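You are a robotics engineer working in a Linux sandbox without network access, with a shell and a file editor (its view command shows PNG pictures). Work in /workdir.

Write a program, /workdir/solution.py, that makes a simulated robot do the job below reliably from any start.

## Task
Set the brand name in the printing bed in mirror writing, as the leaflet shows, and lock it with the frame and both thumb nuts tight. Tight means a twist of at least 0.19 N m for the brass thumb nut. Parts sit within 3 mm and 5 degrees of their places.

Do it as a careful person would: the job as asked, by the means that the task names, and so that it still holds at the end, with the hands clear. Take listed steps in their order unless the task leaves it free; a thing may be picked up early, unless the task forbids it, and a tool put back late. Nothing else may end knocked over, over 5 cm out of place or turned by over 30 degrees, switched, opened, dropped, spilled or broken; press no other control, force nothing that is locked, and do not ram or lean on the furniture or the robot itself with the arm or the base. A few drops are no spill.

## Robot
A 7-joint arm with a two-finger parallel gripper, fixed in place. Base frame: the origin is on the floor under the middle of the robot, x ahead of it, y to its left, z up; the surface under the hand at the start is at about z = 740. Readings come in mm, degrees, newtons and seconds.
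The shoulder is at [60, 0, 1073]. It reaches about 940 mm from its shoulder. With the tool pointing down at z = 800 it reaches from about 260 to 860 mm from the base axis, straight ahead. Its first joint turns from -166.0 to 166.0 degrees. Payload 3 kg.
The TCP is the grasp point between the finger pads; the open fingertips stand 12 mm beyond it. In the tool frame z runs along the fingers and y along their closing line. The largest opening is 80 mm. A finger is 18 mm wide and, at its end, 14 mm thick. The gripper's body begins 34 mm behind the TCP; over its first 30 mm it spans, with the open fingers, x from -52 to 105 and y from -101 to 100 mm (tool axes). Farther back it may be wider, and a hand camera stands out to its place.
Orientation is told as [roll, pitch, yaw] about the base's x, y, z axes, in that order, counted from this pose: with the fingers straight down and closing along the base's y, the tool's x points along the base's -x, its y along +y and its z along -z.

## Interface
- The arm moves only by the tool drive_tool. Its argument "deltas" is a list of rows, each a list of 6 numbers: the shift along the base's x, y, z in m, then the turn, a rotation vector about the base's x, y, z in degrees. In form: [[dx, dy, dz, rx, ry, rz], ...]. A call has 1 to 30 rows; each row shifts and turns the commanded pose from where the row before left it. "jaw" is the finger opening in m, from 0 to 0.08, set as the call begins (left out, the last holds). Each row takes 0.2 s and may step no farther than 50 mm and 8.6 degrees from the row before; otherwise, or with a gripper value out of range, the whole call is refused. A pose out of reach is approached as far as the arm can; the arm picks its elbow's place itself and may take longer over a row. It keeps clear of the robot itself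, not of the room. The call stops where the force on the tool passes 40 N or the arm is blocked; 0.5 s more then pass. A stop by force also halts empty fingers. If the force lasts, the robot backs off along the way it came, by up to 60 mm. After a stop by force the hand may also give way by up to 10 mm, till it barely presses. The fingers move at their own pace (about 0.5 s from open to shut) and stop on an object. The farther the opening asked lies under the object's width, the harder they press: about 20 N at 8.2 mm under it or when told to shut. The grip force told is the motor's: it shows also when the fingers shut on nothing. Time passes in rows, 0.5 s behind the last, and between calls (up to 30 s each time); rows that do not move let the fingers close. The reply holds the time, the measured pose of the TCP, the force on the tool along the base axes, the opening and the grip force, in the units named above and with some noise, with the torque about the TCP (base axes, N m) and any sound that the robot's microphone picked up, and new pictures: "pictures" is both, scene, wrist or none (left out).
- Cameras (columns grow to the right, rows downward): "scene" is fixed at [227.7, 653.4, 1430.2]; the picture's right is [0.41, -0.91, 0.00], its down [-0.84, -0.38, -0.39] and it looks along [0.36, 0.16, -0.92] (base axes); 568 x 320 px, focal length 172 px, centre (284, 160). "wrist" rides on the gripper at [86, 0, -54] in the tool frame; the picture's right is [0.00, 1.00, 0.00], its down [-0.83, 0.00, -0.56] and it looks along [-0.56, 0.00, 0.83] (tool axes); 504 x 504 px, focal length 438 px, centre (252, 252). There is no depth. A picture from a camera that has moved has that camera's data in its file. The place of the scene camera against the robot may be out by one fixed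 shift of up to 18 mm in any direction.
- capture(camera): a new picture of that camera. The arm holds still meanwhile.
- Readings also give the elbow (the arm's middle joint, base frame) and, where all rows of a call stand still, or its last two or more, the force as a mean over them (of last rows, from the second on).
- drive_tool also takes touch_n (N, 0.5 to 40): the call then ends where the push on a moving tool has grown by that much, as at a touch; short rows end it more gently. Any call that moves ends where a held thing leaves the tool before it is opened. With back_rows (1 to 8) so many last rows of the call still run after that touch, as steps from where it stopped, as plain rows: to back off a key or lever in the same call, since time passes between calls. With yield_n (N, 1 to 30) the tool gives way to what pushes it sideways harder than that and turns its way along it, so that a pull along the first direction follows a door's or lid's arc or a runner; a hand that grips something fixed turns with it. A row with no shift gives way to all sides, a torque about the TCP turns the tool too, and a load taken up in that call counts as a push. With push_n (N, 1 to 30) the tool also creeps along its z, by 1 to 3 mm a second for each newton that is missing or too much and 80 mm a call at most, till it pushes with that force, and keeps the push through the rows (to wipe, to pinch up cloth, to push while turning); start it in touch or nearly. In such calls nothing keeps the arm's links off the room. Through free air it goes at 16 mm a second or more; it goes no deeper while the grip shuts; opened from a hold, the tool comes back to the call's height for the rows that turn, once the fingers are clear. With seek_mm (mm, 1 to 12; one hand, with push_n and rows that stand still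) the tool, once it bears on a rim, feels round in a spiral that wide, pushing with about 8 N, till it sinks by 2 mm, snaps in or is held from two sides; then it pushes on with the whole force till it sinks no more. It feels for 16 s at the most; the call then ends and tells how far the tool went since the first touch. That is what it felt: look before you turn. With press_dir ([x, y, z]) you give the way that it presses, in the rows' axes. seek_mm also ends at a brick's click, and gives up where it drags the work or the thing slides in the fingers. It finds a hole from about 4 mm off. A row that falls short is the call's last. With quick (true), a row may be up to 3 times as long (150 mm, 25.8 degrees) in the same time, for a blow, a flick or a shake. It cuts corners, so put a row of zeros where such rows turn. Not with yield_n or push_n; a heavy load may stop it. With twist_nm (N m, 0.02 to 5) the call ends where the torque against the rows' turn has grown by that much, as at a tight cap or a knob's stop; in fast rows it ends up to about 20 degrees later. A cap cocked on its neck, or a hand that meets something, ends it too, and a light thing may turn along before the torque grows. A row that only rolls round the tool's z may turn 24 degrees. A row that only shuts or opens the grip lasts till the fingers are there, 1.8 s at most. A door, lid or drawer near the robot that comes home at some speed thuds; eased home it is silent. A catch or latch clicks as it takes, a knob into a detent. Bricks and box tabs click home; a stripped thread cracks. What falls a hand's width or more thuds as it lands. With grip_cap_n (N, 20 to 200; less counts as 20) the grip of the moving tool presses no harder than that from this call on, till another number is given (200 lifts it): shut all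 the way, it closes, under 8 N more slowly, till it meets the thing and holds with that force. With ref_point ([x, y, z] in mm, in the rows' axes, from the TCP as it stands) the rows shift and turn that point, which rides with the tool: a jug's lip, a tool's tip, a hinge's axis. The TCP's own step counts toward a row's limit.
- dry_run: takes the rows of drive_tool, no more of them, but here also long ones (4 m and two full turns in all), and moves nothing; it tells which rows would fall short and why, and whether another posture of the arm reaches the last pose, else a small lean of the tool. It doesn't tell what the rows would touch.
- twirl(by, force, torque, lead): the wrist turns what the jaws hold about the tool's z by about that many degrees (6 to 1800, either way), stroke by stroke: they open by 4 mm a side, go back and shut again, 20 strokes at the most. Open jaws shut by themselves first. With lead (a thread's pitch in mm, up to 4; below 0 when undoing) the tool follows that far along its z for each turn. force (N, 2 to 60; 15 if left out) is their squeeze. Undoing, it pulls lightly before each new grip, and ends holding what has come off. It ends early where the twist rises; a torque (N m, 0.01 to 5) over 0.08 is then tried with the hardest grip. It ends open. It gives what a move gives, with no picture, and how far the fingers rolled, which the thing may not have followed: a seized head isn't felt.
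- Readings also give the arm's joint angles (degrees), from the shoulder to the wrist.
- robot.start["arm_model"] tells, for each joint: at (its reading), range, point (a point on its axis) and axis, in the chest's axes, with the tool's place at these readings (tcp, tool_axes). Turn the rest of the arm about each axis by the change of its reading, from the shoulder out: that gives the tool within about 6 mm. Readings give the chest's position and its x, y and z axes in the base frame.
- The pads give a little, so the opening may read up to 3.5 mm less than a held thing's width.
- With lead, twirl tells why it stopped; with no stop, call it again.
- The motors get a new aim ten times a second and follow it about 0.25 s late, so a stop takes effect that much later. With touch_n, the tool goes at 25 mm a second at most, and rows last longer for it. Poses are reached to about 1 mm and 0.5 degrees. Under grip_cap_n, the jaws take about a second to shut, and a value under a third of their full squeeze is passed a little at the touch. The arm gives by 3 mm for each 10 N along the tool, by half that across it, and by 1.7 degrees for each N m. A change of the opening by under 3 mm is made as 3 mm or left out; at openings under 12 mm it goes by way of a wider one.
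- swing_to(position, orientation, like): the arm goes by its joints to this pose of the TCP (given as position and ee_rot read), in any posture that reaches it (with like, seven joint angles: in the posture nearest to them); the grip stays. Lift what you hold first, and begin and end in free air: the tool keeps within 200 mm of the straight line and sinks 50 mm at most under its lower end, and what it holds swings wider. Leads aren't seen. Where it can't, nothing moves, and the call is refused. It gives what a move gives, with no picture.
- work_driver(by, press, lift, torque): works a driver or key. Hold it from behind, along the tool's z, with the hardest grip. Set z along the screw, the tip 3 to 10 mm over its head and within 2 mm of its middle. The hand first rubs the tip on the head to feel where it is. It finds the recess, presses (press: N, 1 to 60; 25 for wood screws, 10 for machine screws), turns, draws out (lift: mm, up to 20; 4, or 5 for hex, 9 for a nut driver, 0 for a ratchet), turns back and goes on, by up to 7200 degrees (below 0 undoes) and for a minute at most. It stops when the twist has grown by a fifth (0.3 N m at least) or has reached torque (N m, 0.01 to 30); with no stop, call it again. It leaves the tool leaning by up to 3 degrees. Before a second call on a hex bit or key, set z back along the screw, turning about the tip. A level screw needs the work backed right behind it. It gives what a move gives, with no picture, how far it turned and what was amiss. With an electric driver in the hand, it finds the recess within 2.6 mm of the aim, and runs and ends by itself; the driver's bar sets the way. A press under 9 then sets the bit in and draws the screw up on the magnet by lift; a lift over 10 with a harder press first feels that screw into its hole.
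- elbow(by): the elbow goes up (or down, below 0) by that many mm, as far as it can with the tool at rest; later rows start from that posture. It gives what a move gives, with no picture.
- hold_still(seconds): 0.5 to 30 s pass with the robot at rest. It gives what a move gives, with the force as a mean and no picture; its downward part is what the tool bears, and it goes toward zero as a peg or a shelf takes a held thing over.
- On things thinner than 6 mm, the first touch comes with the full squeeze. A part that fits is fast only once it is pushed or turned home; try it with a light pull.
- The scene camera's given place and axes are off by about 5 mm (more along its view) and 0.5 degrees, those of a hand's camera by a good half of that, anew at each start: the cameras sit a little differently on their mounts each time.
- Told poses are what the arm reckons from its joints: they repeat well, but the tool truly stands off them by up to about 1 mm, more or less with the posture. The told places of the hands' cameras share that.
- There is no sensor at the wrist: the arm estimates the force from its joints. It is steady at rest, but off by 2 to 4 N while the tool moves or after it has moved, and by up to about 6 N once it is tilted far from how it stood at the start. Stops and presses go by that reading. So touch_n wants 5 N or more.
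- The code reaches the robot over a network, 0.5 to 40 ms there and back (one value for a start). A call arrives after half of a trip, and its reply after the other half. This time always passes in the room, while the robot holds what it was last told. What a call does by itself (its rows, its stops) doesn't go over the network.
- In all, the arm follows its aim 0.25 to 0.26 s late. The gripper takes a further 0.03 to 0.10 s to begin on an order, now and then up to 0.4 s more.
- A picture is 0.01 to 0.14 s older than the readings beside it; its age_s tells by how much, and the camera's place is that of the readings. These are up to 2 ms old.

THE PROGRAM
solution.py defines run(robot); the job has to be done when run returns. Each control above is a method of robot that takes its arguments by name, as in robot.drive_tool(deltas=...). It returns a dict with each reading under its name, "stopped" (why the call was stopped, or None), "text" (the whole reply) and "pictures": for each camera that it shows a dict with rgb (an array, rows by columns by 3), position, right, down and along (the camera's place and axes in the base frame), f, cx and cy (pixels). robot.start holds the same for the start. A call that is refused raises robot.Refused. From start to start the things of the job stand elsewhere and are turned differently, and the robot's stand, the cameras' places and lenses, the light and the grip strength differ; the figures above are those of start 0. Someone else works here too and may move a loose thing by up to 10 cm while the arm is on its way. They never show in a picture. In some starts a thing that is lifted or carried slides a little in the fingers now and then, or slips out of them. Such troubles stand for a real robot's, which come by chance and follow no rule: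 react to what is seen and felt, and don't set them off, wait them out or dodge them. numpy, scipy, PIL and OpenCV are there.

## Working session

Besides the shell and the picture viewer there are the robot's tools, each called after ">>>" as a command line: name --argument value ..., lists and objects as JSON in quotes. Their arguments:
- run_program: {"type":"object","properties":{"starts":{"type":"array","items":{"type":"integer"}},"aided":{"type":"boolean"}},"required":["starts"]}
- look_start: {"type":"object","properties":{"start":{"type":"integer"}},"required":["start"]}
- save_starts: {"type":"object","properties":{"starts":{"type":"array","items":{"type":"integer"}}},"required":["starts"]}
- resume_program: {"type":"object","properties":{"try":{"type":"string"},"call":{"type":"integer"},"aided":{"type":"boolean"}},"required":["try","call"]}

Start 0 reads:
t: 0.0
position: [192.8, 425.6, 1078.5]
ee_rot: [0.0, -0.1, 0.1]
force: [0.0, 0.0, 0.0]
moment: [0.0, 0.0, 0.0]
grip_width: 80.0
grip_force: 0.0
joint angles: [71.6, -17.9, 1.1, 136.8, 0.3, 61.0, 72.3]
elbow: [53.2, -16.9, 1398.8]
chest position: [0.0, -0.1, 1073.1]
chest axes: [[1.0, 0.0002, 0.0], [-0.0002, 1.0, 0.0], [0.0, 0.0, 1.0]]
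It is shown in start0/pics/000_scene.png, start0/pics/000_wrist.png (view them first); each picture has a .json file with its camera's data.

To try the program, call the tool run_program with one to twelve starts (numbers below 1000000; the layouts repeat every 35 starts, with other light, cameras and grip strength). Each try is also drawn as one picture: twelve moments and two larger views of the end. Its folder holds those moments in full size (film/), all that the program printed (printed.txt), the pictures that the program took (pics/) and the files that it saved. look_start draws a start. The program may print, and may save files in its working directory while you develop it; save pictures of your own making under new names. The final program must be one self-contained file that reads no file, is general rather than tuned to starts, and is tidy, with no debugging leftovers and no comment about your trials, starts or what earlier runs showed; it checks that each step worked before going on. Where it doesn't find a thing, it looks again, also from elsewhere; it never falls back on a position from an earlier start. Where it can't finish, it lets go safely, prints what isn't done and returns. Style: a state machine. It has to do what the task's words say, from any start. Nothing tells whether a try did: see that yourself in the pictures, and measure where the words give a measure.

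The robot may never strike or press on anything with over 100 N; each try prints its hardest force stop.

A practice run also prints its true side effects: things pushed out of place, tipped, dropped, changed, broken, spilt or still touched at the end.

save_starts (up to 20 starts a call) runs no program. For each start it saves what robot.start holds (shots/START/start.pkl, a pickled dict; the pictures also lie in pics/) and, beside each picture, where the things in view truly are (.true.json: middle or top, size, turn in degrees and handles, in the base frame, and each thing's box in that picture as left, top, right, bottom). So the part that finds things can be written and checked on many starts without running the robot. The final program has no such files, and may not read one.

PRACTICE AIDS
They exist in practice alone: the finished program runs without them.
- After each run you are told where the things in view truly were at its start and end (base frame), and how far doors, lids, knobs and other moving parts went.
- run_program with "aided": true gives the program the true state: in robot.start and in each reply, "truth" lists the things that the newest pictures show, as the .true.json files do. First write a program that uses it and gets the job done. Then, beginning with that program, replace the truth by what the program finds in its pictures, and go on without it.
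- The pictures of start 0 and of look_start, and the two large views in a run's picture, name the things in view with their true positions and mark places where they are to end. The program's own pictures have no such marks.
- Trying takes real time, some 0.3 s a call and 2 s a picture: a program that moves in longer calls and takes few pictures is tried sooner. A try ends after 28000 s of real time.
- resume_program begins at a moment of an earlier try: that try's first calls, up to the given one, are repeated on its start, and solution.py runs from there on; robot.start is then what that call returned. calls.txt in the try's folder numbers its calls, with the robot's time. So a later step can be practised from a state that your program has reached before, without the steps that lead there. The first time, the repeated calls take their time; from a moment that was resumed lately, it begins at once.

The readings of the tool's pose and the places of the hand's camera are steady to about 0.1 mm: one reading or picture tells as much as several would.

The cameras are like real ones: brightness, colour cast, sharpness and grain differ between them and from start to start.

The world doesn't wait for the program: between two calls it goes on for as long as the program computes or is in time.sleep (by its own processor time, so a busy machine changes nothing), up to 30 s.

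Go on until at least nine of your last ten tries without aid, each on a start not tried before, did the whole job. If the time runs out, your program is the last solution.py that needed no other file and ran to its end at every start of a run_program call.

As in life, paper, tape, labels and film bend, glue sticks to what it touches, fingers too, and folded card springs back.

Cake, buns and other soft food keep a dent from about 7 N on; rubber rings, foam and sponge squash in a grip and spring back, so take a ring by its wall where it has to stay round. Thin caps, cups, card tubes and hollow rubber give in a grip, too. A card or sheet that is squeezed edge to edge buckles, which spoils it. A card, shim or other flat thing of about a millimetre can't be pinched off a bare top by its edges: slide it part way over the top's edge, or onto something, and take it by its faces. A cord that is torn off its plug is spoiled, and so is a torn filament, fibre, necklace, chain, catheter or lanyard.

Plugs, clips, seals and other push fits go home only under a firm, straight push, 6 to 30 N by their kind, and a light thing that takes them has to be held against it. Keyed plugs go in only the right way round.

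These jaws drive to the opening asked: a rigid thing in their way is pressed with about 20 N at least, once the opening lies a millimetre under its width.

```bash
cd /workdir; ls -laR . | head -50; cat start0/pics/*.json; nproc; free -g; python3 -c "import cv2, scipy, numpy; print(cv2.__version__, scipy.__version__, numpy.__version__)"
```

```text
.:
total 16
drwxr-xr-x  4 agent agent 4096 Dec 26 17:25 .
drwxr-xr-x 22 root  root  4096 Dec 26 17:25 ..
drwxr-xr-x  2 agent agent 4096 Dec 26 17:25 pics
drwxr-xr-x  3 agent agent 4096 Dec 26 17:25 start0

./pics:
total 8
drwxr-xr-x 2 agent agent 4096 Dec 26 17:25 .
drwxr-xr-x 4 agent agent 4096 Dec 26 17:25 ..

./start0:
total 12
drwxr-xr-x 3 agent agent 4096 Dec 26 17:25 .
drwxr-xr-x 4 agent agent 4096 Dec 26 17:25 ..
drwxr-xr-x 2 agent agent 4096 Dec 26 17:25 pics

./start0/pics:
total 580
drwxr-xr-x 2 agent agent   4096 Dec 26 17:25 .
drwxr-xr-x 3 agent agent   4096 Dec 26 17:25 ..
-rw-r--r-- 1 agent agent    196 Jan  1  1970 000_scene.json
-rw-r--r-- 1 agent agent 257175 Jan  1  1970 000_scene.png
-rw-r--r-- 1 agent agent    191 Jan  1  1970 000_wrist.json
-rw-r--r-- 1 agent agent 315657 Jan  1  1970 000_wrist.png
{"position": [227.7, 653.4, 1430.2], "right": [0.4086, -0.9127, 0.0], "down": [-0.8402, -0.3761, -0.3906], "along": [0.3565, 0.1596, -0.9206], "f": 171.6, "cx": 284.0, "cy": 160.0, "age_s": 0.104}{"position": [105.9, 424.4, 1132.9], "right": [-0.0034, 1.0, 0.0012], "down": [0.826, 0.0021, 0.5637], "along": [0.5637, 0.0029, -0.826], "f": 437.5, "cx": 252.0, "cy": 252.0, "age_s": 0.107}2
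               total        used        free      shared  buff/cache   available
Mem:               3           0           3           0           0           3
Swap:              0           0           0
4.12.0 1.16.1 2.3.5
```

View /workdir/start0/pics/000_scene.png

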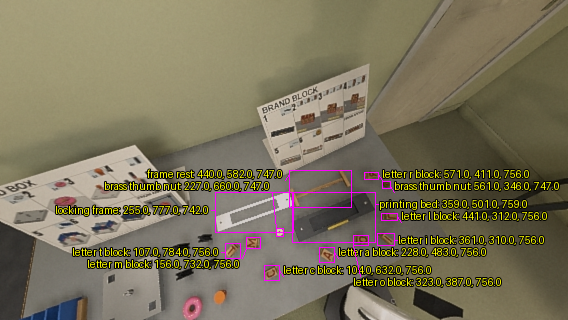

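View /workdir/start0/pics/000_wrist.png

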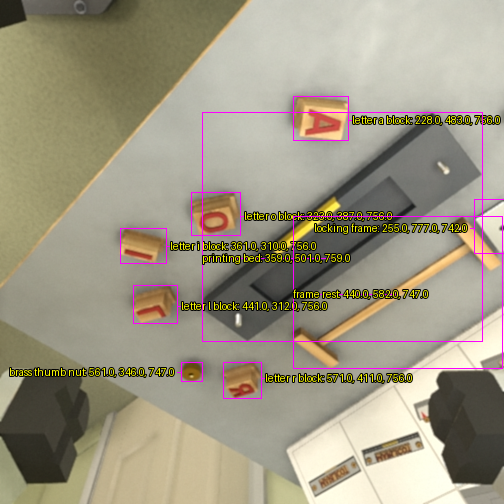

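>>> save_starts --starts '[0,1,2,3,4,5,6,7,8,9,10,11,12,13,14,15,16,17,18,19]'

```text
shots/0: start.pkl, pics/000_scene.true.json, pics/000_wrist.true.json
shots/1: start.pkl, pics/000_scene.true.json, pics/000_wrist.true.json
shots/2: start.pkl, pics/000_scene.true.json, pics/000_wrist.true.json
shots/3: start.pkl, pics/000_scene.true.json, pics/000_wrist.true.json
shots/4: start.pkl, pics/000_scene.true.json, pics/000_wrist.true.json
shots/5: start.pkl, pics/000_scene.true.json, pics/000_wrist.true.json
shots/6: start.pkl, pics/000_scene.true.json, pics/000_wrist.true.json
shots/7: start.pkl, pics/000_scene.true.json, pics/000_wrist.true.json
shots/8: start.pkl, pics/000_scene.true.json, pics/000_wrist.true.json
shots/9: start.pkl, pics/000_scene.true.json, pics/000_wrist.true.json
shots/10: start.pkl, pics/000_scene.true.json, pics/000_wrist.true.json
shots/11: start.pkl, pics/000_scene.true.json, pics/000_wrist.true.json
shots/12: start.pkl, pics/000_scene.true.json, pics/000_wrist.true.json
shots/13: start.pkl, pics/000_scene.true.json, pics/000_wrist.true.json
shots/14: start.pkl, pics/000_scene.true.json, pics/000_wrist.true.json
shots/15: start.pkl, pics/000_scene.true.json, pics/000_wrist.true.json
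shots/16: start.pkl, pics/000_scene.true.json, pics/000_wrist.true.json
shots/17: start.pkl, pics/000_scene.true.json, pics/000_wrist.true.json
shots/18: start.pkl, pics/000_scene.true.json, pics/000_wrist.true.json
shots/19: start.pkl, pics/000_scene.true.json, pics/000_wrist.true.json
```

>>> look_start --start 1

```text
t: 0.0
position: [-58.6, 468.4, 1042.9]
ee_rot: [0.0, 0.0, 0.1]
force: [0.0, 0.0, 0.0]
moment: [0.0, 0.0, 0.0]
grip_width: 80.0
grip_force: 0.2
joint angles: [50.6, -14.8, 51.6, 133.0, 13.8, 57.0, 93.7]
elbow: [-10.1, 17.0, 1392.2]
chest position: [-0.1, 0.0, 1073.1]
chest axes: [[1.0, 0.0002, 0.0], [-0.0002, 1.0, 0.0], [0.0, 0.0, 1.0]]
pictures: runs/002_start1/pics/000_scene.png, runs/002_start1/pics/000_wrist.png
```

>>> save_starts --starts '[20,21,22,23,24,25,26,27,28,29,30,31,32,33,34]'

```text
shots/20: start.pkl, pics/000_scene.true.json, pics/000_wrist.true.json
shots/21: start.pkl, pics/000_scene.true.json, pics/000_wrist.true.json
shots/22: start.pkl, pics/000_scene.true.json, pics/000_wrist.true.json
shots/23: start.pkl, pics/000_scene.true.json, pics/000_wrist.true.json
shots/24: start.pkl, pics/000_scene.true.json, pics/000_wrist.true.json
shots/25: start.pkl, pics/000_scene.true.json, pics/000_wrist.true.json
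shots/26: start.pkl, pics/000_scene.true.json, pics/000_wrist.true.json
shots/27: start.pkl, pics/000_scene.true.json, pics/000_wrist.true.json
shots/28: start.pkl, pics/000_scene.true.json, pics/000_wrist.true.json
shots/29: start.pkl, pics/000_scene.true.json, pics/000_wrist.true.json
shots/30: start.pkl, pics/000_scene.true.json, pics/000_wrist.true.json
shots/31: start.pkl, pics/000_scene.true.json, pics/000_wrist.true.json
shots/32: start.pkl, pics/000_scene.true.json, pics/000_wrist.true.json
shots/33: start.pkl, pics/000_scene.true.json, pics/000_wrist.true.json
shots/34: start.pkl, pics/000_scene.true.json, pics/000_wrist.true.json
```

```bash
cd /workdir; ls -R shots/0 runs; cat shots/0/pics/000_scene.true.json; echo; cat shots/0/pics/000_wrist.true.json; python3 -c "
import pickle
d=pickle.load(open('shots/0/start.pkl','rb'))
for k,v in d.items():
    if k!='pictures': print(k,':',v)
for k,v in d['pictures'].items():
    print(k,{a:(b if a!='rgb' else b.shape) for a,b in v.items()})
"
```

```text
runs:
002_start1

runs/002_start1:
pics

runs/002_start1/pics:
000_scene.json
000_scene.png
000_wrist.json
000_wrist.png

shots/0:
pics
start.pkl

shots/0/pics:
000_scene.json
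000_scene.png
000_scene.true.json
000_wrist.json
000_wrist.png
000_wrist.true.json
{"time_s": 0.0, "things": [{"name": "letter m block", "centre": [156.0, 732.0, 756.0], "size": [30.0, 44.0, 32.0], "yaw": 19.0, "tilt": 0, "foot_top_z": [740.0, 772.0], "box": [246, 237, 260, 248]}, {"name": "letter a block", "centre": [228.0, 483.0, 756.0], "size": [26.0, 44.0, 32.0], "yaw": -6.0, "tilt": 0, "foot_top_z": [740.0, 772.0], "box": [319, 247, 334, 262]}, {"name": "letter r block", "centre": [571.0, 411.0, 756.0], "size": [23.0, 44.0, 32.0], "yaw": 25.0, "tilt": 0, "foot_top_z": [740.0, 772.0], "box": [364, 172, 378, 179]}, {"name": "letter l block", "centre": [441.0, 312.0, 756.0], "size": [20.0, 44.0, 32.0], "yaw": -161.0, "tilt": 0, "foot_top_z": [740.0, 772.0], "box": [381, 213, 397, 220]}, {"name": "letter i block", "centre": [361.0, 310.0, 756.0], "size": [13.0, 44.0, 32.0], "yaw": 163.0, "tilt": 0, "foot_top_z": [740.0, 772.0], "box": [377, 233, 394, 245]}, {"name": "letter c block", "centre": [104.0, 632.0, 756.0], "size": [22.0, 44.0, 32.0], "yaw": -132.0, "tilt": 0, "foot_top_z": [740.0, 772.0], "box": [264, 265, 279, 280]}, {"name": "letter o block", "centre": [323.0, 387.0, 756.0], "size": [24.0, 44.0, 32.0], "yaw": 13.0, "tilt": 0, "foot_top_z": [740.0, 772.0], "box": [353, 235, 368, 245]}, {"name": "letter t block", "centre": [107.0, 784.0, 756.0], "size": [21.0, 44.0, 32.0], "yaw": -106.0, "tilt": 0, "foot_top_z": [740.0, 772.0], "box": [225, 243, 240, 258]}, {"name": "locking frame", "centre": [255.0, 777.0, 742.0], "size": [292.0, 56.0, 5.0], "yaw": -47.0, "tilt": 0, "foot_top_z": [740.0, 745.0], "box": [215, 192, 293, 232]}, {"name": "brass thumb nut", "centre": [227.0, 660.0, 747.0], "size": [25.0, 25.0, 14.0], "yaw": 20.0, "tilt": 0, "foot_top_z": [740.0, 754.0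], "box": [276, 228, 283, 236]}, {"name": "brass thumb nut", "centre": [561.0, 346.0, 747.0], "size": [25.0, 25.0, 14.0], "yaw": -141.0, "tilt": 0, "foot_top_z": [740.0, 754.0], "box": [382, 181, 390, 188]}, {"name": "printing bed", "centre": [359.0, 501.0, 759.0], "size": [304.0, 72.0, 38.0], "yaw": -45.0, "tilt": 0, "foot_top_z": [740.0, 778.0], "box": [292, 192, 375, 242]}, {"name": "frame rest", "centre": [440.0, 582.0, 747.0], "size": [234.0, 72.0, 14.0], "yaw": -45.0, "tilt": 0, "foot_top_z": [740.0, 754.0], "box": [289, 170, 351, 207]}]}
{"time_s": 0.0, "things": [{"name": "letter m block", "centre": [156.0, 732.0, 756.0], "size": [30.0, 44.0, 32.0], "yaw": 19.0, "tilt": 0, "foot_top_z": [740.0, 772.0]}, {"name": "letter a block", "centre": [228.0, 483.0, 756.0], "size": [26.0, 44.0, 32.0], "yaw": -6.0, "tilt": 0, "foot_top_z": [740.0, 772.0], "box": [293, 96, 348, 140]}, {"name": "letter r block", "centre": [571.0, 411.0, 756.0], "size": [23.0, 44.0, 32.0], "yaw": 25.0, "tilt": 0, "foot_top_z": [740.0, 772.0], "box": [223, 362, 261, 398]}, {"name": "letter l block", "centre": [441.0, 312.0, 756.0], "size": [20.0, 44.0, 32.0], "yaw": -161.0, "tilt": 0, "foot_top_z": [740.0, 772.0], "box": [133, 285, 177, 323]}, {"name": "letter i block", "centre": [361.0, 310.0, 756.0], "size": [13.0, 44.0, 32.0], "yaw": 163.0, "tilt": 0, "foot_top_z": [740.0, 772.0], "box": [120, 228, 166, 263]}, {"name": "letter c block", "centre": [104.0, 632.0, 756.0], "size": [22.0, 44.0, 32.0], "yaw": -132.0, "tilt": 0, "foot_top_z": [740.0, 772.0]}, {"name": "letter o block", "centre": [323.0, 387.0, 756.0], "size": [24.0, 44.0, 32.0], "yaw": 13.0, "tilt": 0, "foot_top_z": [740.0, 772.0], "box": [191, 192, 240, 235]}, {"name": "letter t block", "centre": [107.0, 784.0, 756.0], "size": [21.0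, 44.0, 32.0], "yaw": -106.0, "tilt": 0, "foot_top_z": [740.0, 772.0]}, {"name": "locking frame", "centre": [255.0, 777.0, 742.0], "size": [292.0, 56.0, 5.0], "yaw": -47.0, "tilt": 0, "foot_top_z": [740.0, 745.0], "box": [474, 199, 504, 253]}, {"name": "brass thumb nut", "centre": [227.0, 660.0, 747.0], "size": [25.0, 25.0, 14.0], "yaw": 20.0, "tilt": 0, "foot_top_z": [740.0, 754.0]}, {"name": "brass thumb nut", "centre": [561.0, 346.0, 747.0], "size": [25.0, 25.0, 14.0], "yaw": -141.0, "tilt": 0, "foot_top_z": [740.0, 754.0], "box": [181, 362, 202, 381]}, {"name": "printing bed", "centre": [359.0, 501.0, 759.0], "size": [304.0, 72.0, 38.0], "yaw": -45.0, "tilt": 0, "foot_top_z": [740.0, 778.0], "box": [202, 112, 482, 341]}, {"name": "frame rest", "centre": [440.0, 582.0, 747.0], "size": [234.0, 72.0, 14.0], "yaw": -45.0, "tilt": 0, "foot_top_z": [740.0, 754.0], "box": [293, 216, 502, 368]}]}stopped : None
text : t: 0.0
position: [192.8, 425.6, 1078.5]
ee_rot: [0.0, -0.1, 0.1]
force: [0.0, 0.0, 0.0]
moment: [0.0, 0.0, 0.0]
grip_width: 80.0
grip_force: 0.0
joint angles: [71.6, -17.9, 1.1, 136.8, 0.3, 61.0, 72.3]
elbow: [53.2, -16.9, 1398.8]
chest position: [0.0, -0.1, 1073.1]
chest axes: [[1.0, 0.0002, 0.0], [-0.0002, 1.0, 0.0], [0.0, 0.0, 1.0]]
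t : 0.0
position : [192.8, 425.6, 1078.5]
ee_rot : [0.0, -0.1, 0.1]
force : [0.0, 0.0, 0.0]
moment : [0.0, 0.0, 0.0]
grip_width : 80.0
grip_force : 0.0
joint angles : [71.6, -17.9, 1.1, 136.8, 0.3, 61.0, 72.3]
elbow : [53.2, -16.9, 1398.8]
chest position : [0.0, -0.1, 1073.1]
chest axes : [[1.0, 0.0002, 0.0], [-0.0002, 1.0, 0.0], [0.0, 0.0, 1.0]]
arm_model : {'at': [71.56, -17.86, 1.06, 136.82, 0.27, 60.97, 72.3], 'range': [[-164.0, 164.0], [-99.0, 99.0], [-164.0, 164.0], [6.0, 174.0], [-164.0, 164.0], [-33.0, 179.0], [-209.0, 119.0]], 'point': [[60.0, 0.0, 0.0], [60.0, 0.0, 0.0], [29.3, -91.9, 300.8], [52.7, -17.0, 326.1], [166.0, 341.5, 212.3], [166.0, 341.5, 212.3], [192.7, 425.4, 105.4]], 'axis': [[0.0, 0.0, 1.0], [-0.9486, 0.3164, 0.0], [-0.097, -0.291, 0.9518], [-0.954, 0.2997, -0.0057], [0.2648, 0.8339, -0.4843], [-0.9534, 0.3018, -0.0015], [0.0018, 0.0006, -1.0]], 'slides': [False, False, False, False, False, False, False], 'tcp': [192.9, 425.5, 5.4], 'tool_axes': [[-1.0, -0.0023, -0.0018], [-0.0023, 1.0, 0.0006], [0.0018, 0.0006, -1.0]]}
scene {'position': array([ 227.7,  653.4, 1430.2]), 'right': array([ 0.4086, -0.9127,  0.    ]), 'down': array([-0.8402, -0.3761, -0.3906]), 'along': array([ 0.3565,  0.1596, -0.9206]), 'f': 171.6, 'cx': 284.0, 'cy': 160.0, 'age_s': 0.104, 'rgb': (320, 568, 3)}
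wrist {'position': array([ 105.9,  424.4, 1132.9]), 'right': array([-0.0034,  1.    ,  0.0012]), 'down': array([0.826 , 0.0021, 0.5637]), 'along': array([ 0.5637,  0.0029, -0.826 ]), 'f': 437.5, 'cx': 252.0, 'cy': 252.0, 'age_s': 0.107, 'rgb': (504, 504, 3)}
```

View /workdir/runs/002_start1/pics/000_scene.png

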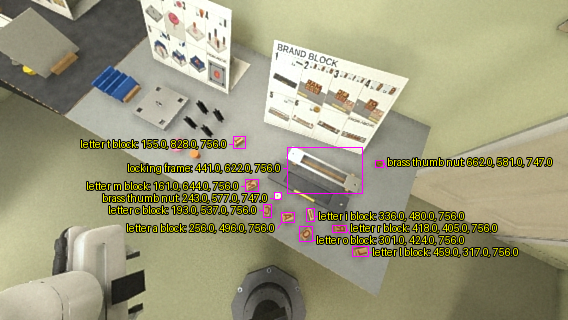

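View /workdir/runs/002_start1/pics/000_wrist.png

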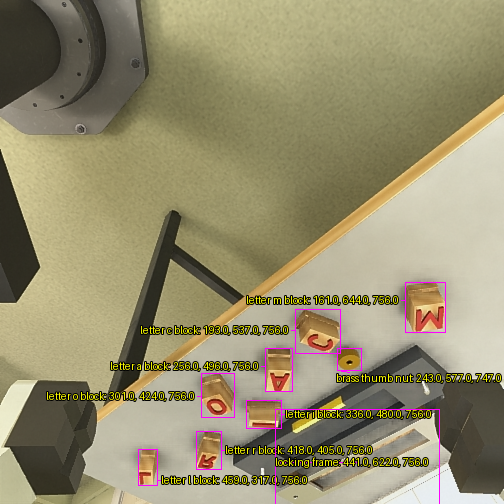

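```bash
cd /workdir; cat > tab.py <<'E'
import json,pickle,numpy as np
for s in range(35):
    d=pickle.load(open(f'shots/{s}/start.pkl','rb'))
    t=json.load(open(f'shots/{s}/pics/000_scene.true.json'))['things']
    print('==',s,d['position'],d['ee_rot'],'scene',d['pictures']['scene']['position'],d['pictures']['scene']['f'],d['pictures']['scene']['rgb'].shape,'wf',d['pictures']['wrist']['f'], 'chest',d['chest position'])
    bed=[x for x in t if x['name']=='printing bed'][0]
    a=np.radians(bed['yaw']);R=np.array([[np.cos(a),np.sin(a)],[-np.sin(a),np.cos(a)]])
    print('   bed',bed['centre'],bed['yaw'],bed['size'])
    out=[]
    for x in t:
        if x is bed: continue
        p=R@(np.array(x['centre'][:2])-bed['centre'][:2])
        n=x['name'].replace('letter ','').replace(' block','').replace('brass thumb ','').replace('locking ','').replace('frame rest','rest')
        out.append(f"{n}({p[0]:.0f},{p[1]:.0f},{x['centre'][2]:.0f},y{(x['yaw']-bed['yaw']+180)%360-180:.0f}{',T%s'%x['tilt'] if x['tilt'] else ''})")
    print('  ',' '.join(out))
E
python3 tab.py
```

```text
== 0 [192.8, 425.6, 1078.5] [0.0, -0.1, 0.1] scene [ 227.7  653.4 1430.2] 171.6 (320, 568, 3) wf 437.5 chest [0.0, -0.1, 1073.1]
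   bed [359.0, 501.0, 759.0] -45.0 [304.0, 72.0, 38.0]
   m(-307,20,756,y64) a(-80,-105,756,y39) r(214,86,756,y70) l(192,-76,756,y-116) i(136,-134,756,y-152) c(-273,-88,756,y-87) o(55,-106,756,y58) t(-378,22,756,y-61) frame(-269,122,742,y-2) nut(-206,19,747,y65) nut(252,33,747,y-96) rest(0,115,747,y0)
== 1 [-58.6, 468.4, 1042.9] [0.0, 0.0, 0.1] scene [ 221.9  506.3 1429.5] 183.2 (320, 568, 3) wf 437.5 chest [-0.1, 0.0, 1073.1]Traceback (most recent call last):
  File "/workdir/tab.py", line 6, in <module>
    bed=[x for x in t if x['name']=='printing bed'][0]
        ~~~~~~~~~~~~~~~~~~~~~~~~~~~~~~~~~~~~~~~~~~~^^^
IndexError: list index out of range
```

```bash
cd /workdir; cat > tab.py <<'E'
import json,pickle,numpy as np
def truth(s):
    t=json.load(open(f'shots/{s}/pics/000_scene.true.json'))['things']
    t2=json.load(open(f'shots/{s}/pics/000_wrist.true.json'))['things']
    for x in t2:
        if not any(y['name']==x['name'] and y['centre']==x['centre'] for y in t): t.append(x)
    return t
if __name__=='__main__':
  for s in range(35):
    d=pickle.load(open(f'shots/{s}/start.pkl','rb'))
    t=truth(s)
    print('==',s,d['position'],d['ee_rot'],'scene',d['pictures']['scene']['position'],d['pictures']['scene']['f'],d['pictures']['scene']['rgb'].shape,'wf',d['pictures']['wrist']['f'], 'chest',d['chest position'])
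    bed=[x for x in t if x['name']=='printing bed']
    if not bed:
        print('   NO BED',[(x['name'],x['centre'],x['yaw']) for x in t]); continue
    bed=bed[0]
    a=np.radians(bed['yaw']);R=np.array([[np.cos(a),np.sin(a)],[-np.sin(a),np.cos(a)]])
    print('   bed',bed['centre'],bed['yaw'],bed['size'])
    out=[]
    for x in t:
        if x is bed: continue
        p=R@(np.array(x['centre'][:2])-bed['centre'][:2])
        n=x['name'].replace('letter ','').replace(' block','').replace('brass thumb ','').replace('locking ','').replace('frame rest','rest')
        out.append(f"{n}({p[0]:.0f},{p[1]:.0f},{x['centre'][2]:.0f},y{(x['yaw']-bed['yaw']+180)%360-180:.0f}{',T%s'%x['tilt'] if x['tilt'] else ''})")
    print('  ',' '.join(out))
E
python3 tab.py
```

```text
== 0 [192.8, 425.6, 1078.5] [0.0, -0.1, 0.1] scene [ 227.7  653.4 1430.2] 171.6 (320, 568, 3) wf 437.5 chest [0.0, -0.1, 1073.1]
   bed [359.0, 501.0, 759.0] -45.0 [304.0, 72.0, 38.0]
   m(-307,20,756,y64) a(-80,-105,756,y39) r(214,86,756,y70) l(192,-76,756,y-116) i(136,-134,756,y-152) c(-273,-88,756,y-87) o(55,-106,756,y58) t(-378,22,756,y-61) frame(-269,122,742,y-2) nut(-206,19,747,y65) nut(252,33,747,y-96) rest(0,115,747,y0)
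== 1 [-58.6, 468.4, 1042.9] [0.0, 0.0, 0.1] scene [ 221.9  506.3 1429.5] 183.2 (320, 568, 3) wf 437.5 chest [-0.1, 0.0, 1073.1]
   NO BED [('letter m block', [161.0, 644.0, 756.0], -80.0), ('letter a block', [256.0, 496.0, 756.0], -93.0), ('letter r block', [418.0, 405.0, 756.0], -107.0), ('letter l block', [459.0, 317.0, 756.0], -95.0), ('letter i block', [336.0, 480.0, 756.0], -4.0), ('letter c block', [193.0, 537.0, 756.0], -26.0), ('letter o block', [301.0, 424.0, 756.0], -67.0), ('letter t block', [155.0, 828.0, 756.0], 111.0), ('locking frame', [441.0, 622.0, 756.0], -45.0), ('brass thumb nut', [243.0, 577.0, 747.0], -14.0), ('brass thumb nut', [662.0, 581.0, 747.0], -102.0)]
== 2 [74.8, 398.5, 1000.0] [0.0, 0.0, 0.0] scene [ 398.9  639.4 1431.3] 192.7 (320, 568, 3) wf 437.5 chest [-0.1, -0.1, 1072.9]
   bed [359.0, 501.0, 759.0] -45.0 [304.0, 72.0, 38.0]
   m(-284,21,756,y-174) a(-223,-124,756,y8) r(208,-109,756,y88) l(135,-83,756,y-148) i(226,99,756,y-130) c(45,-141,756,y143) o(-79,-93,756,y127) t(-227,151,756,y-29) frame(-16,146,756,y11) nut(-251,90,747,y95) nut(182,174,747,y-45) pour cone(-440,-91,758,y-90)
== 3 [460.4, 301.8, 1058.9] [0.0, 0.0, 0.1] scene [ 388.4 -634.5 1440.5] 200.0 (320, 568, 3) wf 437.5 chest [0.0, 0.0, 1073.0]
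   bed [288.0, 571.0, 759.0] -45.0 [304.0, 72.0, 38.0]
   m(-37,-119,756,y-101) a(-258,-8,756,y161) r(294,-44,756,y-18) l(194,-160,756,y64) i(194,81,756,y-56) c(98,-88,756,y-159) o(192,-88,756,y-119) frame(-56,128,754,y-178,T3) nut(198,33,747,y-172)
== 4 [288.0, 452.3, 990.9] [0.0, 0.0, 0.0] scene [ 231.3 -489.6 1434.8] 222.4 (320, 568, 3) wf 437.5 chest [0.2, -0.1, 1072.9]
   bed [359.0, 501.0, 759.0] -45.0 [304.0, 72.0, 38.0]
   m(-280,-14,756,y73) a(-27,-170,756,y170) r(156,-127,756,y143) l(291,14,756,y179) i(216,-127,756,y-56) c(-245,165,756,y-97) o(294,-59,756,y92) t(-325,-138,756,y-32) frame(-2,127,756,y179,T29) nut(-60,-88,747,y-91) nut(18,-71,747,y-114) rest(-18,90,747,y-1) leaflet(-28,336,873,y-6)
== 5 [133.7, 357.4, 1071.6] [0.0, 0.0, 0.0] scene [ 224.9  501.2 1429. ] 185.7 (320, 568, 3) wf 437.5 chest [0.0, 0.1, 1073.1]
   NO BED [('letter m block', [204.0, 693.0, 756.0], -136.0), ('letter a block', [163.0, 732.0, 756.0], -51.0), ('letter r block', [358.0, 457.0, 756.0], 169.0), ('letter l block', [399.0, 369.0, 756.0], -98.0), ('letter i block', [675.0, 416.0, 756.0], 157.0), ('letter c block', [300.0, 509.0, 756.0], -88.0), ('letter o block', [531.0, 338.0, 756.0], 143.0), ('letter t block', [213.0, 815.0, 756.0], 41.0), ('locking frame', [497.0, 610.0, 756.0], -30.0), ('brass thumb nut', [102.0, 740.0, 747.0], -32.0), ('brass thumb nut', [596.0, 451.0, 747.0], 121.0)]
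== 6 [329.8, 451.9, 1080.9] [-0.1, 0.0, 0.0] scene [ 393.1  638.5 1273.1] 171.6 (320, 568, 3) wf 437.5 chest [0.0, -0.1, 1073.2]
   NO BED [('letter m block', [579.0, 491.0, 756.0], 15.0), ('letter a block', [603.0, 600.0, 756.0], -161.0), ('letter r block', [495.0, 251.0, 756.0], -171.0), ('letter l block', [728.0, 23.0, 756.0], 18.0), ('letter i block', [623.0, 36.0, 756.0], -151.0), ('letter c block', [508.0, 459.0, 756.0], 133.0), ('letter o block', [533.0, 365.0, 756.0], -160.0), ('letter t block', [495.0, 97.0, 756.0], -3.0), ('locking frame', [717.0, 400.0, 751.0], -97.0), ('brass thumb nut', [475.0, 542.0, 747.0], -111.0), ('brass thumb nut', [687.0, 83.0, 747.0], 34.0), ('pour cone', [518.0, 690.0, 758.0], -180.0)]
== 7 [508.2, 209.6, 982.0] [0.0, 0.0, 0.0] scene [  68.9  647.5 1439.9] 205.4 (320, 568, 3) wf 437.5 chest [-0.1, -0.0, 1073.1]
   bed [508.0, 100.0, 759.0] -90.0 [304.0, 72.0, 38.0]
   m(-193,4,756,y170) a(-260,-40,756,y43) r(88,-127,756,y-48) l(206,-74,756,y108) i(193,-168,756,y-123) c(-337,-77,756,y-48) o(196,20,756,y63) t(-118,132,756,y-80) frame(171,105,756,y-3,T5) nut(-370,88,747,y-98) nut(-64,-81,747,y129) rest(47,102,747,y-2) leaflet(50,328,873,y-7) corner post(-450,10,775,y0) pour cone(-440,-90,758,y-90)
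== 8 [220.5, 309.3, 1019.6] [0.0, 0.1, -0.1] scene [  58.9  495.3 1270.9] 242.9 (320, 568, 3) wf 437.5 chest [-0.2, -0.0, 1073.0]
   bed [394.0, 536.0, 759.0] -45.0 [304.0, 72.0, 38.0]
   m(-35,-103,756,y-106) a(-106,-154,756,y-177) r(55,-95,756,y112) l(231,54,756,y-63) i(103,-161,756,y-95) c(-240,175,756,y66) o(220,-57,756,y7) t(-262,12,756,y164) frame(31,98,756,y3) nut(-267,-82,747,y-123) nut(240,119,747,y-2)
== 9 [262.1, 455.4, 1057.2] [0.0, 0.0, 0.0] scene [ 401.5 -479.2 1444.6] 216.0 (320, 568, 3) wf 437.5 chest [-0.2, 0.1, 1072.9]
   bed [300.0, 558.0, 759.0] 0.0 [304.0, 72.0, 38.0]
   m(-268,243,756,y-59) a(-205,-52,756,y-59) r(267,55,756,y72) l(102,-146,756,y-178) i(1,-120,756,y102) c(-309,98,756,y107) o(196,-106,756,y104) t(-188,140,756,y84) frame(133,135,751,y-175,T17) nut(231,-32,747,y57) rest(0,115,747,y0)
== 10 [456.8, 23.3, 1062.0] [0.0, 0.0, 0.0] scene [ 394.5 -482.1 1279.4] 229.8 (320, 568, 3) wf 437.5 chest [0.0, -0.1, 1073.0]
   NO BED [('letter m block', [140.0, 552.0, 756.0], -180.0), ('letter a block', [225.0, 586.0, 756.0], -1.0), ('letter r block', [584.0, 265.0, 756.0], -124.0), ('letter l block', [604.0, 379.0, 756.0], -38.0), ('letter i block', [680.0, 384.0, 756.0], -2.0), ('letter c block', [140.0, 794.0, 756.0], 47.0), ('letter o block', [388.0, 272.0, 756.0], 74.0), ('letter t block', [291.0, 709.0, 756.0], 103.0), ('locking frame', [470.0, 533.0, 756.0], -45.0), ('brass thumb nut', [555.0, 340.0, 747.0], -172.0)]
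== 11 [279.0, 450.7, 1044.1] [0.1, 0.1, 0.0] scene [ 411.8 -637.2 1437.3] 211.1 (320, 568, 3) wf 437.5 chest [-0.1, -0.2, 1072.9]
   bed [394.0, 465.0, 759.0] -45.0 [304.0, 72.0, 38.0]
   m(-38,-137,756,y-164) a(-205,-92,756,y-75) r(122,-146,756,y-70) l(214,83,756,y-173) i(182,197,756,y-91) c(-169,-151,756,y113) o(263,-122,756,y-171) t(-281,-139,756,y130) frame(-18,106,756,y6) nut(35,-96,747,y144) nut(302,110,747,y-77) rest(-18,106,747,y6)
== 12 [422.6, 238.5, 1019.1] [0.0, 0.0, 0.0] scene [  59.2  644.3 1431.4] 217.0 (320, 568, 3) wf 437.5 chest [0.0, 0.1, 1073.1]
   bed [359.0, 430.0, 759.0] -45.0 [304.0, 72.0, 38.0]
   m(-369,-14,756,y142) a(-245,59,756,y-107) r(267,-39,756,y57) l(263,78,756,y138) i(160,-132,756,y-155) c(-223,-30,756,y-23) o(93,-124,756,y15) t(-327,-84,756,y171) frame(-33,148,754,y-2,T3) nut(-53,-105,747,y-38) nut(188,82,747,y-4) rest(26,131,747,y-8)
== 13 [290.5, 389.3, 997.6] [0.1, -0.1, 0.0] scene [ 397.5  644.  1269.5] 171.6 (320, 568, 3) wf 437.5 chest [0.1, -0.1, 1073.0]
   bed [395.0, 465.0, 759.0] -45.0 [304.0, 72.0, 38.0]
   m(-115,-122,756,y174) a(-370,12,756,y-25) r(257,-75,756,y-102) l(234,54,756,y-26) i(313,83,756,y-151) c(-209,-109,756,y-166) o(146,190,756,y-138) t(33,-153,756,y-3) frame(-77,135,754,y-166,T3) nut(-14,-102,747,y147) nut(157,129,747,y174) rest(-16,135,747,y-1)
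== 14 [5.4, 377.2, 1004.7] [0.0, 0.0, 0.0] scene [ 218.8  642.1 1270. ] 172.8 (320, 568, 3) wf 437.5 chest [-0.2, -0.1, 1072.9]
   bed [324.0, 536.0, 759.0] -45.0 [304.0, 72.0, 38.0]
   m(-108,-83,756,y115) a(-21,-111,756,y-125) r(324,51,756,y-95) l(257,-99,756,y41) i(132,-120,756,y-92) c(71,-128,756,y30) o(259,-28,756,y-121) t(-375,-63,756,y-96) frame(103,101,756,y7,T3) nut(-181,-122,747,y-10) nut(-34,208,747,y7)
== 15 [462.1, 148.0, 1000.4] [0.0, 0.0, 0.0] scene [  59.9  494.2 1271.8] 171.6 (320, 568, 3) wf 437.5 chest [-0.1, 0.1, 1072.9]
   bed [430.0, 501.0, 759.0] -45.0 [304.0, 72.0, 38.0]
   m(-361,-141,756,y73) a(-198,-82,756,y178) r(-4,-127,756,y146) l(112,-116,756,y-174) i(228,60,756,y-177) c(58,-109,756,y-5) o(313,5,756,y171) t(-73,-118,756,y46) frame(-69,127,756,y-12) nut(-255,17,747,y-172) nut(199,-102,747,y22)
== 16 [83.8, 550.3, 1057.4] [-0.1, 0.0, 0.0] scene [ 394.   642.7 1430.6] 266.1 (320, 568, 3) wf 437.5 chest [0.1, -0.1, 1073.1]
   NO BED [('letter m block', [136.0, 524.0, 756.0], 89.0), ('letter a block', [208.0, 337.0, 756.0], 113.0), ('letter r block', [486.0, 215.0, 756.0], -67.0), ('letter l block', [578.0, 400.0, 756.0], -99.0), ('letter i block', [545.0, 309.0, 756.0], 68.0), ('letter c block', [265.0, 394.0, 756.0], -157.0), ('letter o block', [317.0, 293.0, 756.0], -46.0), ('letter t block', [181.0, 443.0, 756.0], -133.0), ('locking frame', [397.0, 550.0, 756.0], -36.0), ('brass thumb nut', [70.0, 646.0, 747.0], 52.0), ('brass thumb nut', [423.0, 161.0, 747.0], -134.0), ('pour cone', [-16.0, 677.0, 758.0], -135.0), ('corner post', [48.0, 755.0, 775.0], -45.0), ('corner post', [104.0, 812.0, 775.0], -45.0), ('corner post', [-9.0, 812.0, 775.0], -45.0), ('doughnut pattern', [-83.0, 745.0, 749.0], -135.0)]
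== 17 [484.8, 82.1, 992.4] [0.0, 0.0, 0.1] scene [  59.3  499.6 1430.6] 224.7 (320, 568, 3) wf 437.5 chest [-0.0, 0.0, 1073.1]
   NO BED [('letter m block', [141.0, 751.0, 756.0], 134.0), ('letter a block', [-10.0, 612.0, 756.0], 88.0), ('letter r block', [426.0, 267.0, 756.0], 10.0), ('letter l block', [301.0, 332.0, 756.0], 112.0), ('letter i block', [528.0, 392.0, 756.0], 173.0), ('letter c block', [223.0, 740.0, 756.0], 38.0), ('letter o block', [136.0, 466.0, 756.0], 57.0), ('letter t block', [213.0, 445.0, 756.0], 119.0), ('locking frame', [377.0, 607.0, 756.0], 130.0), ('brass thumb nut', [105.0, 547.0, 747.0], -176.0), ('brass thumb nut', [489.0, 288.0, 747.0], 169.0)]
== 18 [253.2, 400.0, 1019.2] [0.0, 0.0, 0.0] scene [ 398.8  496.2 1428.8] 200.4 (320, 568, 3) wf 437.5 chest [0.2, -0.1, 1073.0]
   bed [430.0, 571.0, 759.0] -45.0 [304.0, 72.0, 38.0]
   m(-304,-89,756,y-137) a(-66,-165,756,y-59) r(37,-143,756,y-19) l(267,-30,756,y-21) i(13,-78,756,y15) c(-226,47,756,y-21) o(241,-134,756,y-4) t(-134,-129,756,y-119) frame(171,110,756,y2,T5) nut(-215,-42,747,y178) nut(195,-83,747,y-34) rest(46,107,747,y1)
== 19 [435.9, -201.9, 1029.7] [0.0, 0.0, 0.0] scene [ 215.8  639.7 1431.5] 187.3 (320, 568, 3) wf 437.5 chest [-0.0, 0.2, 1072.7]
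   NO BED [('letter m block', [539.0, 582.0, 756.0], -133.0), ('letter a block', [567.0, 422.0, 756.0], 164.0), ('letter r block', [834.0, 43.0, 756.0], 89.0), ('letter l block', [495.0, 163.0, 756.0], -92.0), ('letter i block', [551.0, 29.0, 756.0], -75.0), ('letter c block', [536.0, 216.0, 756.0], 67.0), ('letter o block', [803.0, -75.0, 756.0], 20.0), ('letter t block', [517.0, 327.0, 756.0], -45.0), ('locking frame', [825.0, 227.0, 751.0], 94.0), ('brass thumb nut', [646.0, 481.0, 747.0], -38.0), ('brass thumb nut', [578.0, 270.0, 747.0], 68.0)]
== 20 [514.1, 221.0, 984.7] [0.0, 0.0, -0.1] scene [  59.2  646.6 1430.8] 216.2 (320, 568, 3) wf 437.5 chest [0.0, 0.0, 1073.1]
   bed [253.0, 465.0, 759.0] -45.0 [304.0, 72.0, 38.0]
   m(-252,15,756,y138) a(-305,-86,756,y118) r(-83,-99,756,y-145) l(208,-28,756,y40) i(129,-126,756,y46) c(-339,125,756,y-48) o(225,58,756,y-18) t(-168,-120,756,y-180) frame(24,96,756,y-1) nut(-207,97,747,y-110) nut(12,-88,747,y75) rest(24,96,747,y-1)
== 21 [431.1, 326.9, 1020.8] [0.0, 0.0, 0.0] scene [ 221.6  499.6 1428.5] 213.7 (320, 568, 3) wf 437.5 chest [0.2, -0.1, 1073.0]
   bed [324.0, 536.0, 759.0] -45.0 [304.0, 72.0, 38.0]
   m(-54,-120,756,y-102) a(-258,63,756,y-109) r(253,109,756,y43) l(204,-169,756,y-98) i(235,-83,756,y-35) c(-125,-104,756,y-134) o(8,-90,756,y31) t(88,-112,756,y126) frame(18,157,756,y-5) nut(-239,-160,747,y-44) nut(254,39,747,y53) rest(18,157,747,y-5)
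== 22 [479.8, 171.8, 1036.3] [-0.1, 0.1, 0.0] scene [ 229.  -480.8 1445.8] 239.0 (320, 568, 3) wf 437.5 chest [-0.1, 0.1, 1072.9]
   NO BED [('letter m block', [266.0, 552.0, 756.0], -137.0), ('letter a block', [263.0, 428.0, 756.0], 100.0), ('letter r block', [467.0, 315.0, 756.0], 10.0), ('letter l block', [601.0, 379.0, 756.0], -38.0), ('letter i block', [569.0, 404.0, 756.0], 125.0), ('letter c block', [207.0, 689.0, 756.0], -45.0), ('letter o block', [392.0, 408.0, 756.0], 114.0), ('letter t block', [388.0, 814.0, 756.0], -55.0), ('locking frame', [466.0, 626.0, 756.0], -40.0), ('brass thumb nut', [319.0, 394.0, 747.0], -176.0)]
== 23 [389.6, 128.6, 1056.1] [0.0, 0.0, -0.1] scene [  51.8  636.5 1433.3] 233.3 (320, 568, 3) wf 437.5 chest [-0.1, 0.2, 1073.0]
   bed [508.0, 200.0, 759.0] -90.0 [304.0, 72.0, 38.0]
   m(-371,-150,756,y-93) a(-253,-25,756,y-165) r(294,41,756,y-147) l(224,81,756,y41) i(170,-132,756,y-176) c(-5,-105,756,y19) o(277,-35,756,y-11) t(-80,-115,756,y134) frame(-63,105,756,y-5) nut(-185,-133,747,y-91) nut(271,196,747,y132) rest(-63,105,747,y-5)
== 24 [407.6, 77.7, 1090.1] [0.0, -0.1, 0.1] scene [  70.1 -498.6 1282.4] 173.3 (320, 568, 3) wf 437.5 chest [0.0, -0.2, 1073.2]
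   bed [608.0, 150.0, 759.0] -90.0 [304.0, 72.0, 38.0]
   m(-112,-83,756,y-37) a(-367,-39,756,y-89) r(290,-103,756,y-19) l(62,-109,756,y121) i(240,53,756,y18) c(-185,-42,756,y-175) o(149,-82,756,y-109) t(-251,-114,756,y-20) frame(-8,128,756,y-9) nut(-246,108,747,y-41) nut(281,-39,747,y-119)
== 25 [480.4, 99.3, 1036.7] [0.0, 0.0, 0.0] scene [ 391.4 -487.8 1434.5] 204.4 (320, 568, 3) wf 437.5 chest [0.1, 0.2, 1073.1]
   NO BED [('letter m block', [76.0, 621.0, 756.0], -94.0), ('letter a block', [195.0, 697.0, 756.0], -128.0), ('letter r block', [331.0, 147.0, 756.0], -17.0), ('letter l block', [405.0, 212.0, 756.0], 17.0), ('letter i block', [208.0, 248.0, 756.0], 74.0), ('letter c block', [172.0, 316.0, 756.0], -134.0), ('letter o block', [182.0, 416.0, 756.0], 73.0), ('letter t block', [-27.0, 637.0, 756.0], 0.0), ('locking frame', [500.0, 364.0, 752.0], 130.0), ('brass thumb nut', [340.0, 251.0, 747.0], 46.0)]
== 26 [491.6, 219.4, 984.0] [0.0, 0.0, 0.1] scene [  57.9  509.8 1432.5] 171.6 (320, 568, 3) wf 437.5 chest [-0.1, -0.0, 1072.8]
   NO BED [('letter m block', [54.0, 689.0, 756.0], 176.0), ('letter a block', [-73.0, 643.0, 756.0], 58.0), ('letter r block', [463.0, 409.0, 756.0], 82.0), ('letter l block', [376.0, 378.0, 756.0], -106.0), ('letter i block', [528.0, 518.0, 756.0], 135.0), ('letter c block', [233.0, 421.0, 756.0], -170.0), ('letter o block', [158.0, 442.0, 756.0], 53.0), ('letter t block', [98.0, 506.0, 756.0], 3.0), ('locking frame', [215.0, 804.0, 752.0], 128.0), ('brass thumb nut', [8.0, 751.0, 747.0], -5.0), ('brass thumb nut', [356.0, 260.0, 747.0], -71.0)]
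== 27 [478.1, -55.8, 1049.3] [0.0, 0.0, -0.1] scene [  70.1 -648.4 1442.4] 185.7 (320, 568, 3) wf 437.5 chest [0.2, -0.0, 1073.1]
   NO BED [('letter m block', [621.0, 183.0, 756.0], -12.0), ('letter a block', [609.0, 284.0, 756.0], -7.0), ('letter r block', [563.0, 216.0, 756.0], 2.0), ('letter l block', [592.0, 34.0, 756.0], -175.0), ('letter i block', [552.0, 136.0, 756.0], -96.0), ('letter c block', [550.0, 361.0, 756.0], -26.0), ('letter o block', [706.0, -10.0, 756.0], -66.0), ('letter t block', [718.0, 541.0, 756.0], -133.0), ('locking frame', [841.0, 346.0, 755.0], 100.0), ('brass thumb nut', [676.0, 444.0, 747.0], -28.0), ('brass thumb nut', [741.0, -65.0, 747.0], -31.0)]
== 28 [404.7, 386.6, 999.9] [0.0, 0.0, -0.1] scene [  61.   503.6 1271.8] 194.6 (320, 568, 3) wf 437.5 chest [0.1, 0.1, 1072.9]
   bed [359.0, 501.0, 759.0] -45.0 [304.0, 72.0, 38.0]
   m(-280,-64,756,y-121) a(-7,-109,756,y-164) r(248,60,756,y-32) l(315,-78,756,y-19) i(116,-124,756,y42) c(-141,-89,756,y-177) o(286,206,756,y58) t(-194,105,756,y-70) frame(64,137,756,y-164) nut(-167,163,747,y103) nut(226,-147,747,y-72) rest(66,107,747,y9) leaflet(-6,336,873,y-1)
== 29 [502.2, -39.3, 1032.2] [0.0, 0.0, 0.0] scene [ 224.6 -479.9 1283.4] 256.5 (320, 568, 3) wf 437.5 chest [0.1, -0.1, 1073.1]
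   NO BED [('letter m block', [294.0, 374.0, 756.0], -98.0), ('letter a block', [210.0, 373.0, 756.0], -45.0), ('letter r block', [396.0, 275.0, 756.0], 57.0), ('letter l block', [283.0, 303.0, 756.0], -137.0), ('letter i block', [453.0, 162.0, 756.0], -95.0), ('letter c block', [166.0, 744.0, 756.0], -17.0), ('letter o block', [557.0, 346.0, 756.0], 84.0), ('letter t block', [86.0, 785.0, 756.0], 47.0), ('locking frame', [416.0, 552.0, 756.0], -43.0), ('brass thumb nut', [519.0, 194.0, 747.0], 151.0)]
== 30 [298.3, 413.3, 1016.6] [0.0, 0.0, 0.0] scene [ 398.2  638.9 1271.6] 173.0 (320, 568, 3) wf 437.5 chest [-0.0, -0.1, 1073.1]
   bed [324.0, 536.0, 759.0] -45.0 [304.0, 72.0, 38.0]
   m(-284,-39,756,y-114) a(-74,185,756,y-84) r(170,185,756,y169) l(202,-59,756,y-166) i(260,-132,756,y152) c(-221,-126,756,y109) o(127,-158,756,y-9) t(-288,24,756,y8) frame(163,86,751,y-1,T17) nut(75,-119,747,y-68) nut(21,-154,747,y83) rest(-1,115,747,y0)
== 31 [411.5, 257.1, 1038.8] [0.0, 0.0, 0.0] scene [ 233.  -639.7 1436.1] 199.0 (320, 568, 3) wf 437.5 chest [-0.1, -0.2, 1073.1]
   bed [394.0, 536.0, 759.0] -45.0 [304.0, 72.0, 38.0]
   m(-375,-65,756,y55) a(-201,-37,756,y-27) r(215,91,756,y86) l(279,77,756,y-165) i(105,-152,756,y2) c(-44,-105,756,y25) o(224,-40,756,y-156) t(-314,-11,756,y-176) frame(-18,145,756,y176) nut(267,155,747,y12)
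== 32 [206.1, 481.0, 1017.9] [0.0, 0.0, 0.0] scene [ 224.5  646.2 1269.3] 219.5 (320, 568, 3) wf 437.5 chest [-0.1, 0.1, 1073.0]
   bed [394.0, 536.0, 759.0] -45.0 [304.0, 72.0, 38.0]
   m(-269,-71,756,y167) a(-222,91,756,y108) r(178,-85,756,y18) l(117,-143,756,y-26) i(102,-75,756,y145) c(-28,-147,756,y-162) o(246,-62,756,y60) t(-319,32,756,y125) frame(-64,158,756,y-1) nut(-245,170,747,y-119) nut(235,49,747,y-142) rest(-42,126,747,y4)
== 33 [447.6, 258.2, 987.4] [0.0, -0.1, 0.1] scene [ 226.8  504.4 1430. ] 211.9 (320, 568, 3) wf 437.5 chest [0.0, -0.0, 1073.0]
   bed [359.0, 501.0, 759.0] -45.0 [304.0, 72.0, 38.0]
   m(-245,16,756,y-90) a(-288,-112,756,y-96) r(-52,-158,756,y147) l(272,-151,756,y-84) i(168,130,756,y-45) c(-337,112,756,y-115) o(230,-59,756,y133) t(-28,-83,756,y64) frame(-88,162,751,y-180,T17) nut(-158,-159,747,y-96) nut(195,4,747,y11) rest(0,115,747,y0)
== 34 [163.5, 454.3, 1051.5] [0.0, 0.0, 0.0] scene [ 390.4  639.7 1433.7] 198.3 (320, 568, 3) wf 437.5 chest [-0.1, 0.0, 1073.1]
   bed [288.0, 430.0, 759.0] -45.0 [304.0, 72.0, 38.0]
   m(-222,-105,756,y-79) a(-401,33,756,y144) r(29,-94,756,y-174) l(34,-160,756,y96) i(291,149,756,y138) c(-270,107,756,y-70) o(288,-61,756,y121) t(-62,-153,756,y81) frame(-11,95,756,y-174) nut(-137,-140,747,y-160) nut(115,-161,747,y40) rest(-14,112,747,y2) pour cone(-439,-90,758,y-90) corner post(-450,10,775,y0)
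```

```bash
cd /workdir; mkdir -p v; cat > sheet.py <<'E'
import pickle,cv2,numpy as np,sys
def load(s): return pickle.load(open(f'shots/{s}/start.pkl','rb'))
for k in range(4):
    ims=[load(s)['pictures']['scene']['rgb'] for s in range(9*k,min(35,9*k+9))]
    while len(ims)<9: ims.append(ims[0]*0)
    ims=[i.copy() for i in ims]
    for j,i in enumerate(ims): cv2.putText(i,str(9*k+j),(5,20),0,.7,(255,0,0),2)
    cv2.imwrite(f'v/scene{k}.png',np.vstack([np.hstack(ims[3*r:3*r+3]) for r in range(3)])[:,:,::-1])
    ims=[load(s)['pictures']['wrist']['rgb'] for s in range(9*k,min(35,9*k+9))]
    while len(ims)<9: ims.append(ims[0]*0)
    ims=[i.copy() for i in ims]
    for j,i in enumerate(ims): cv2.putText(i,str(9*k+j),(5,20),0,.7,(255,0,0),2)
    cv2.imwrite(f'v/wrist{k}.png',np.vstack([np.hstack(ims[3*r:3*r+3]) for r in range(3)])[:,:,::-1])
E
python3 sheet.py
```

```text
(no output)
```

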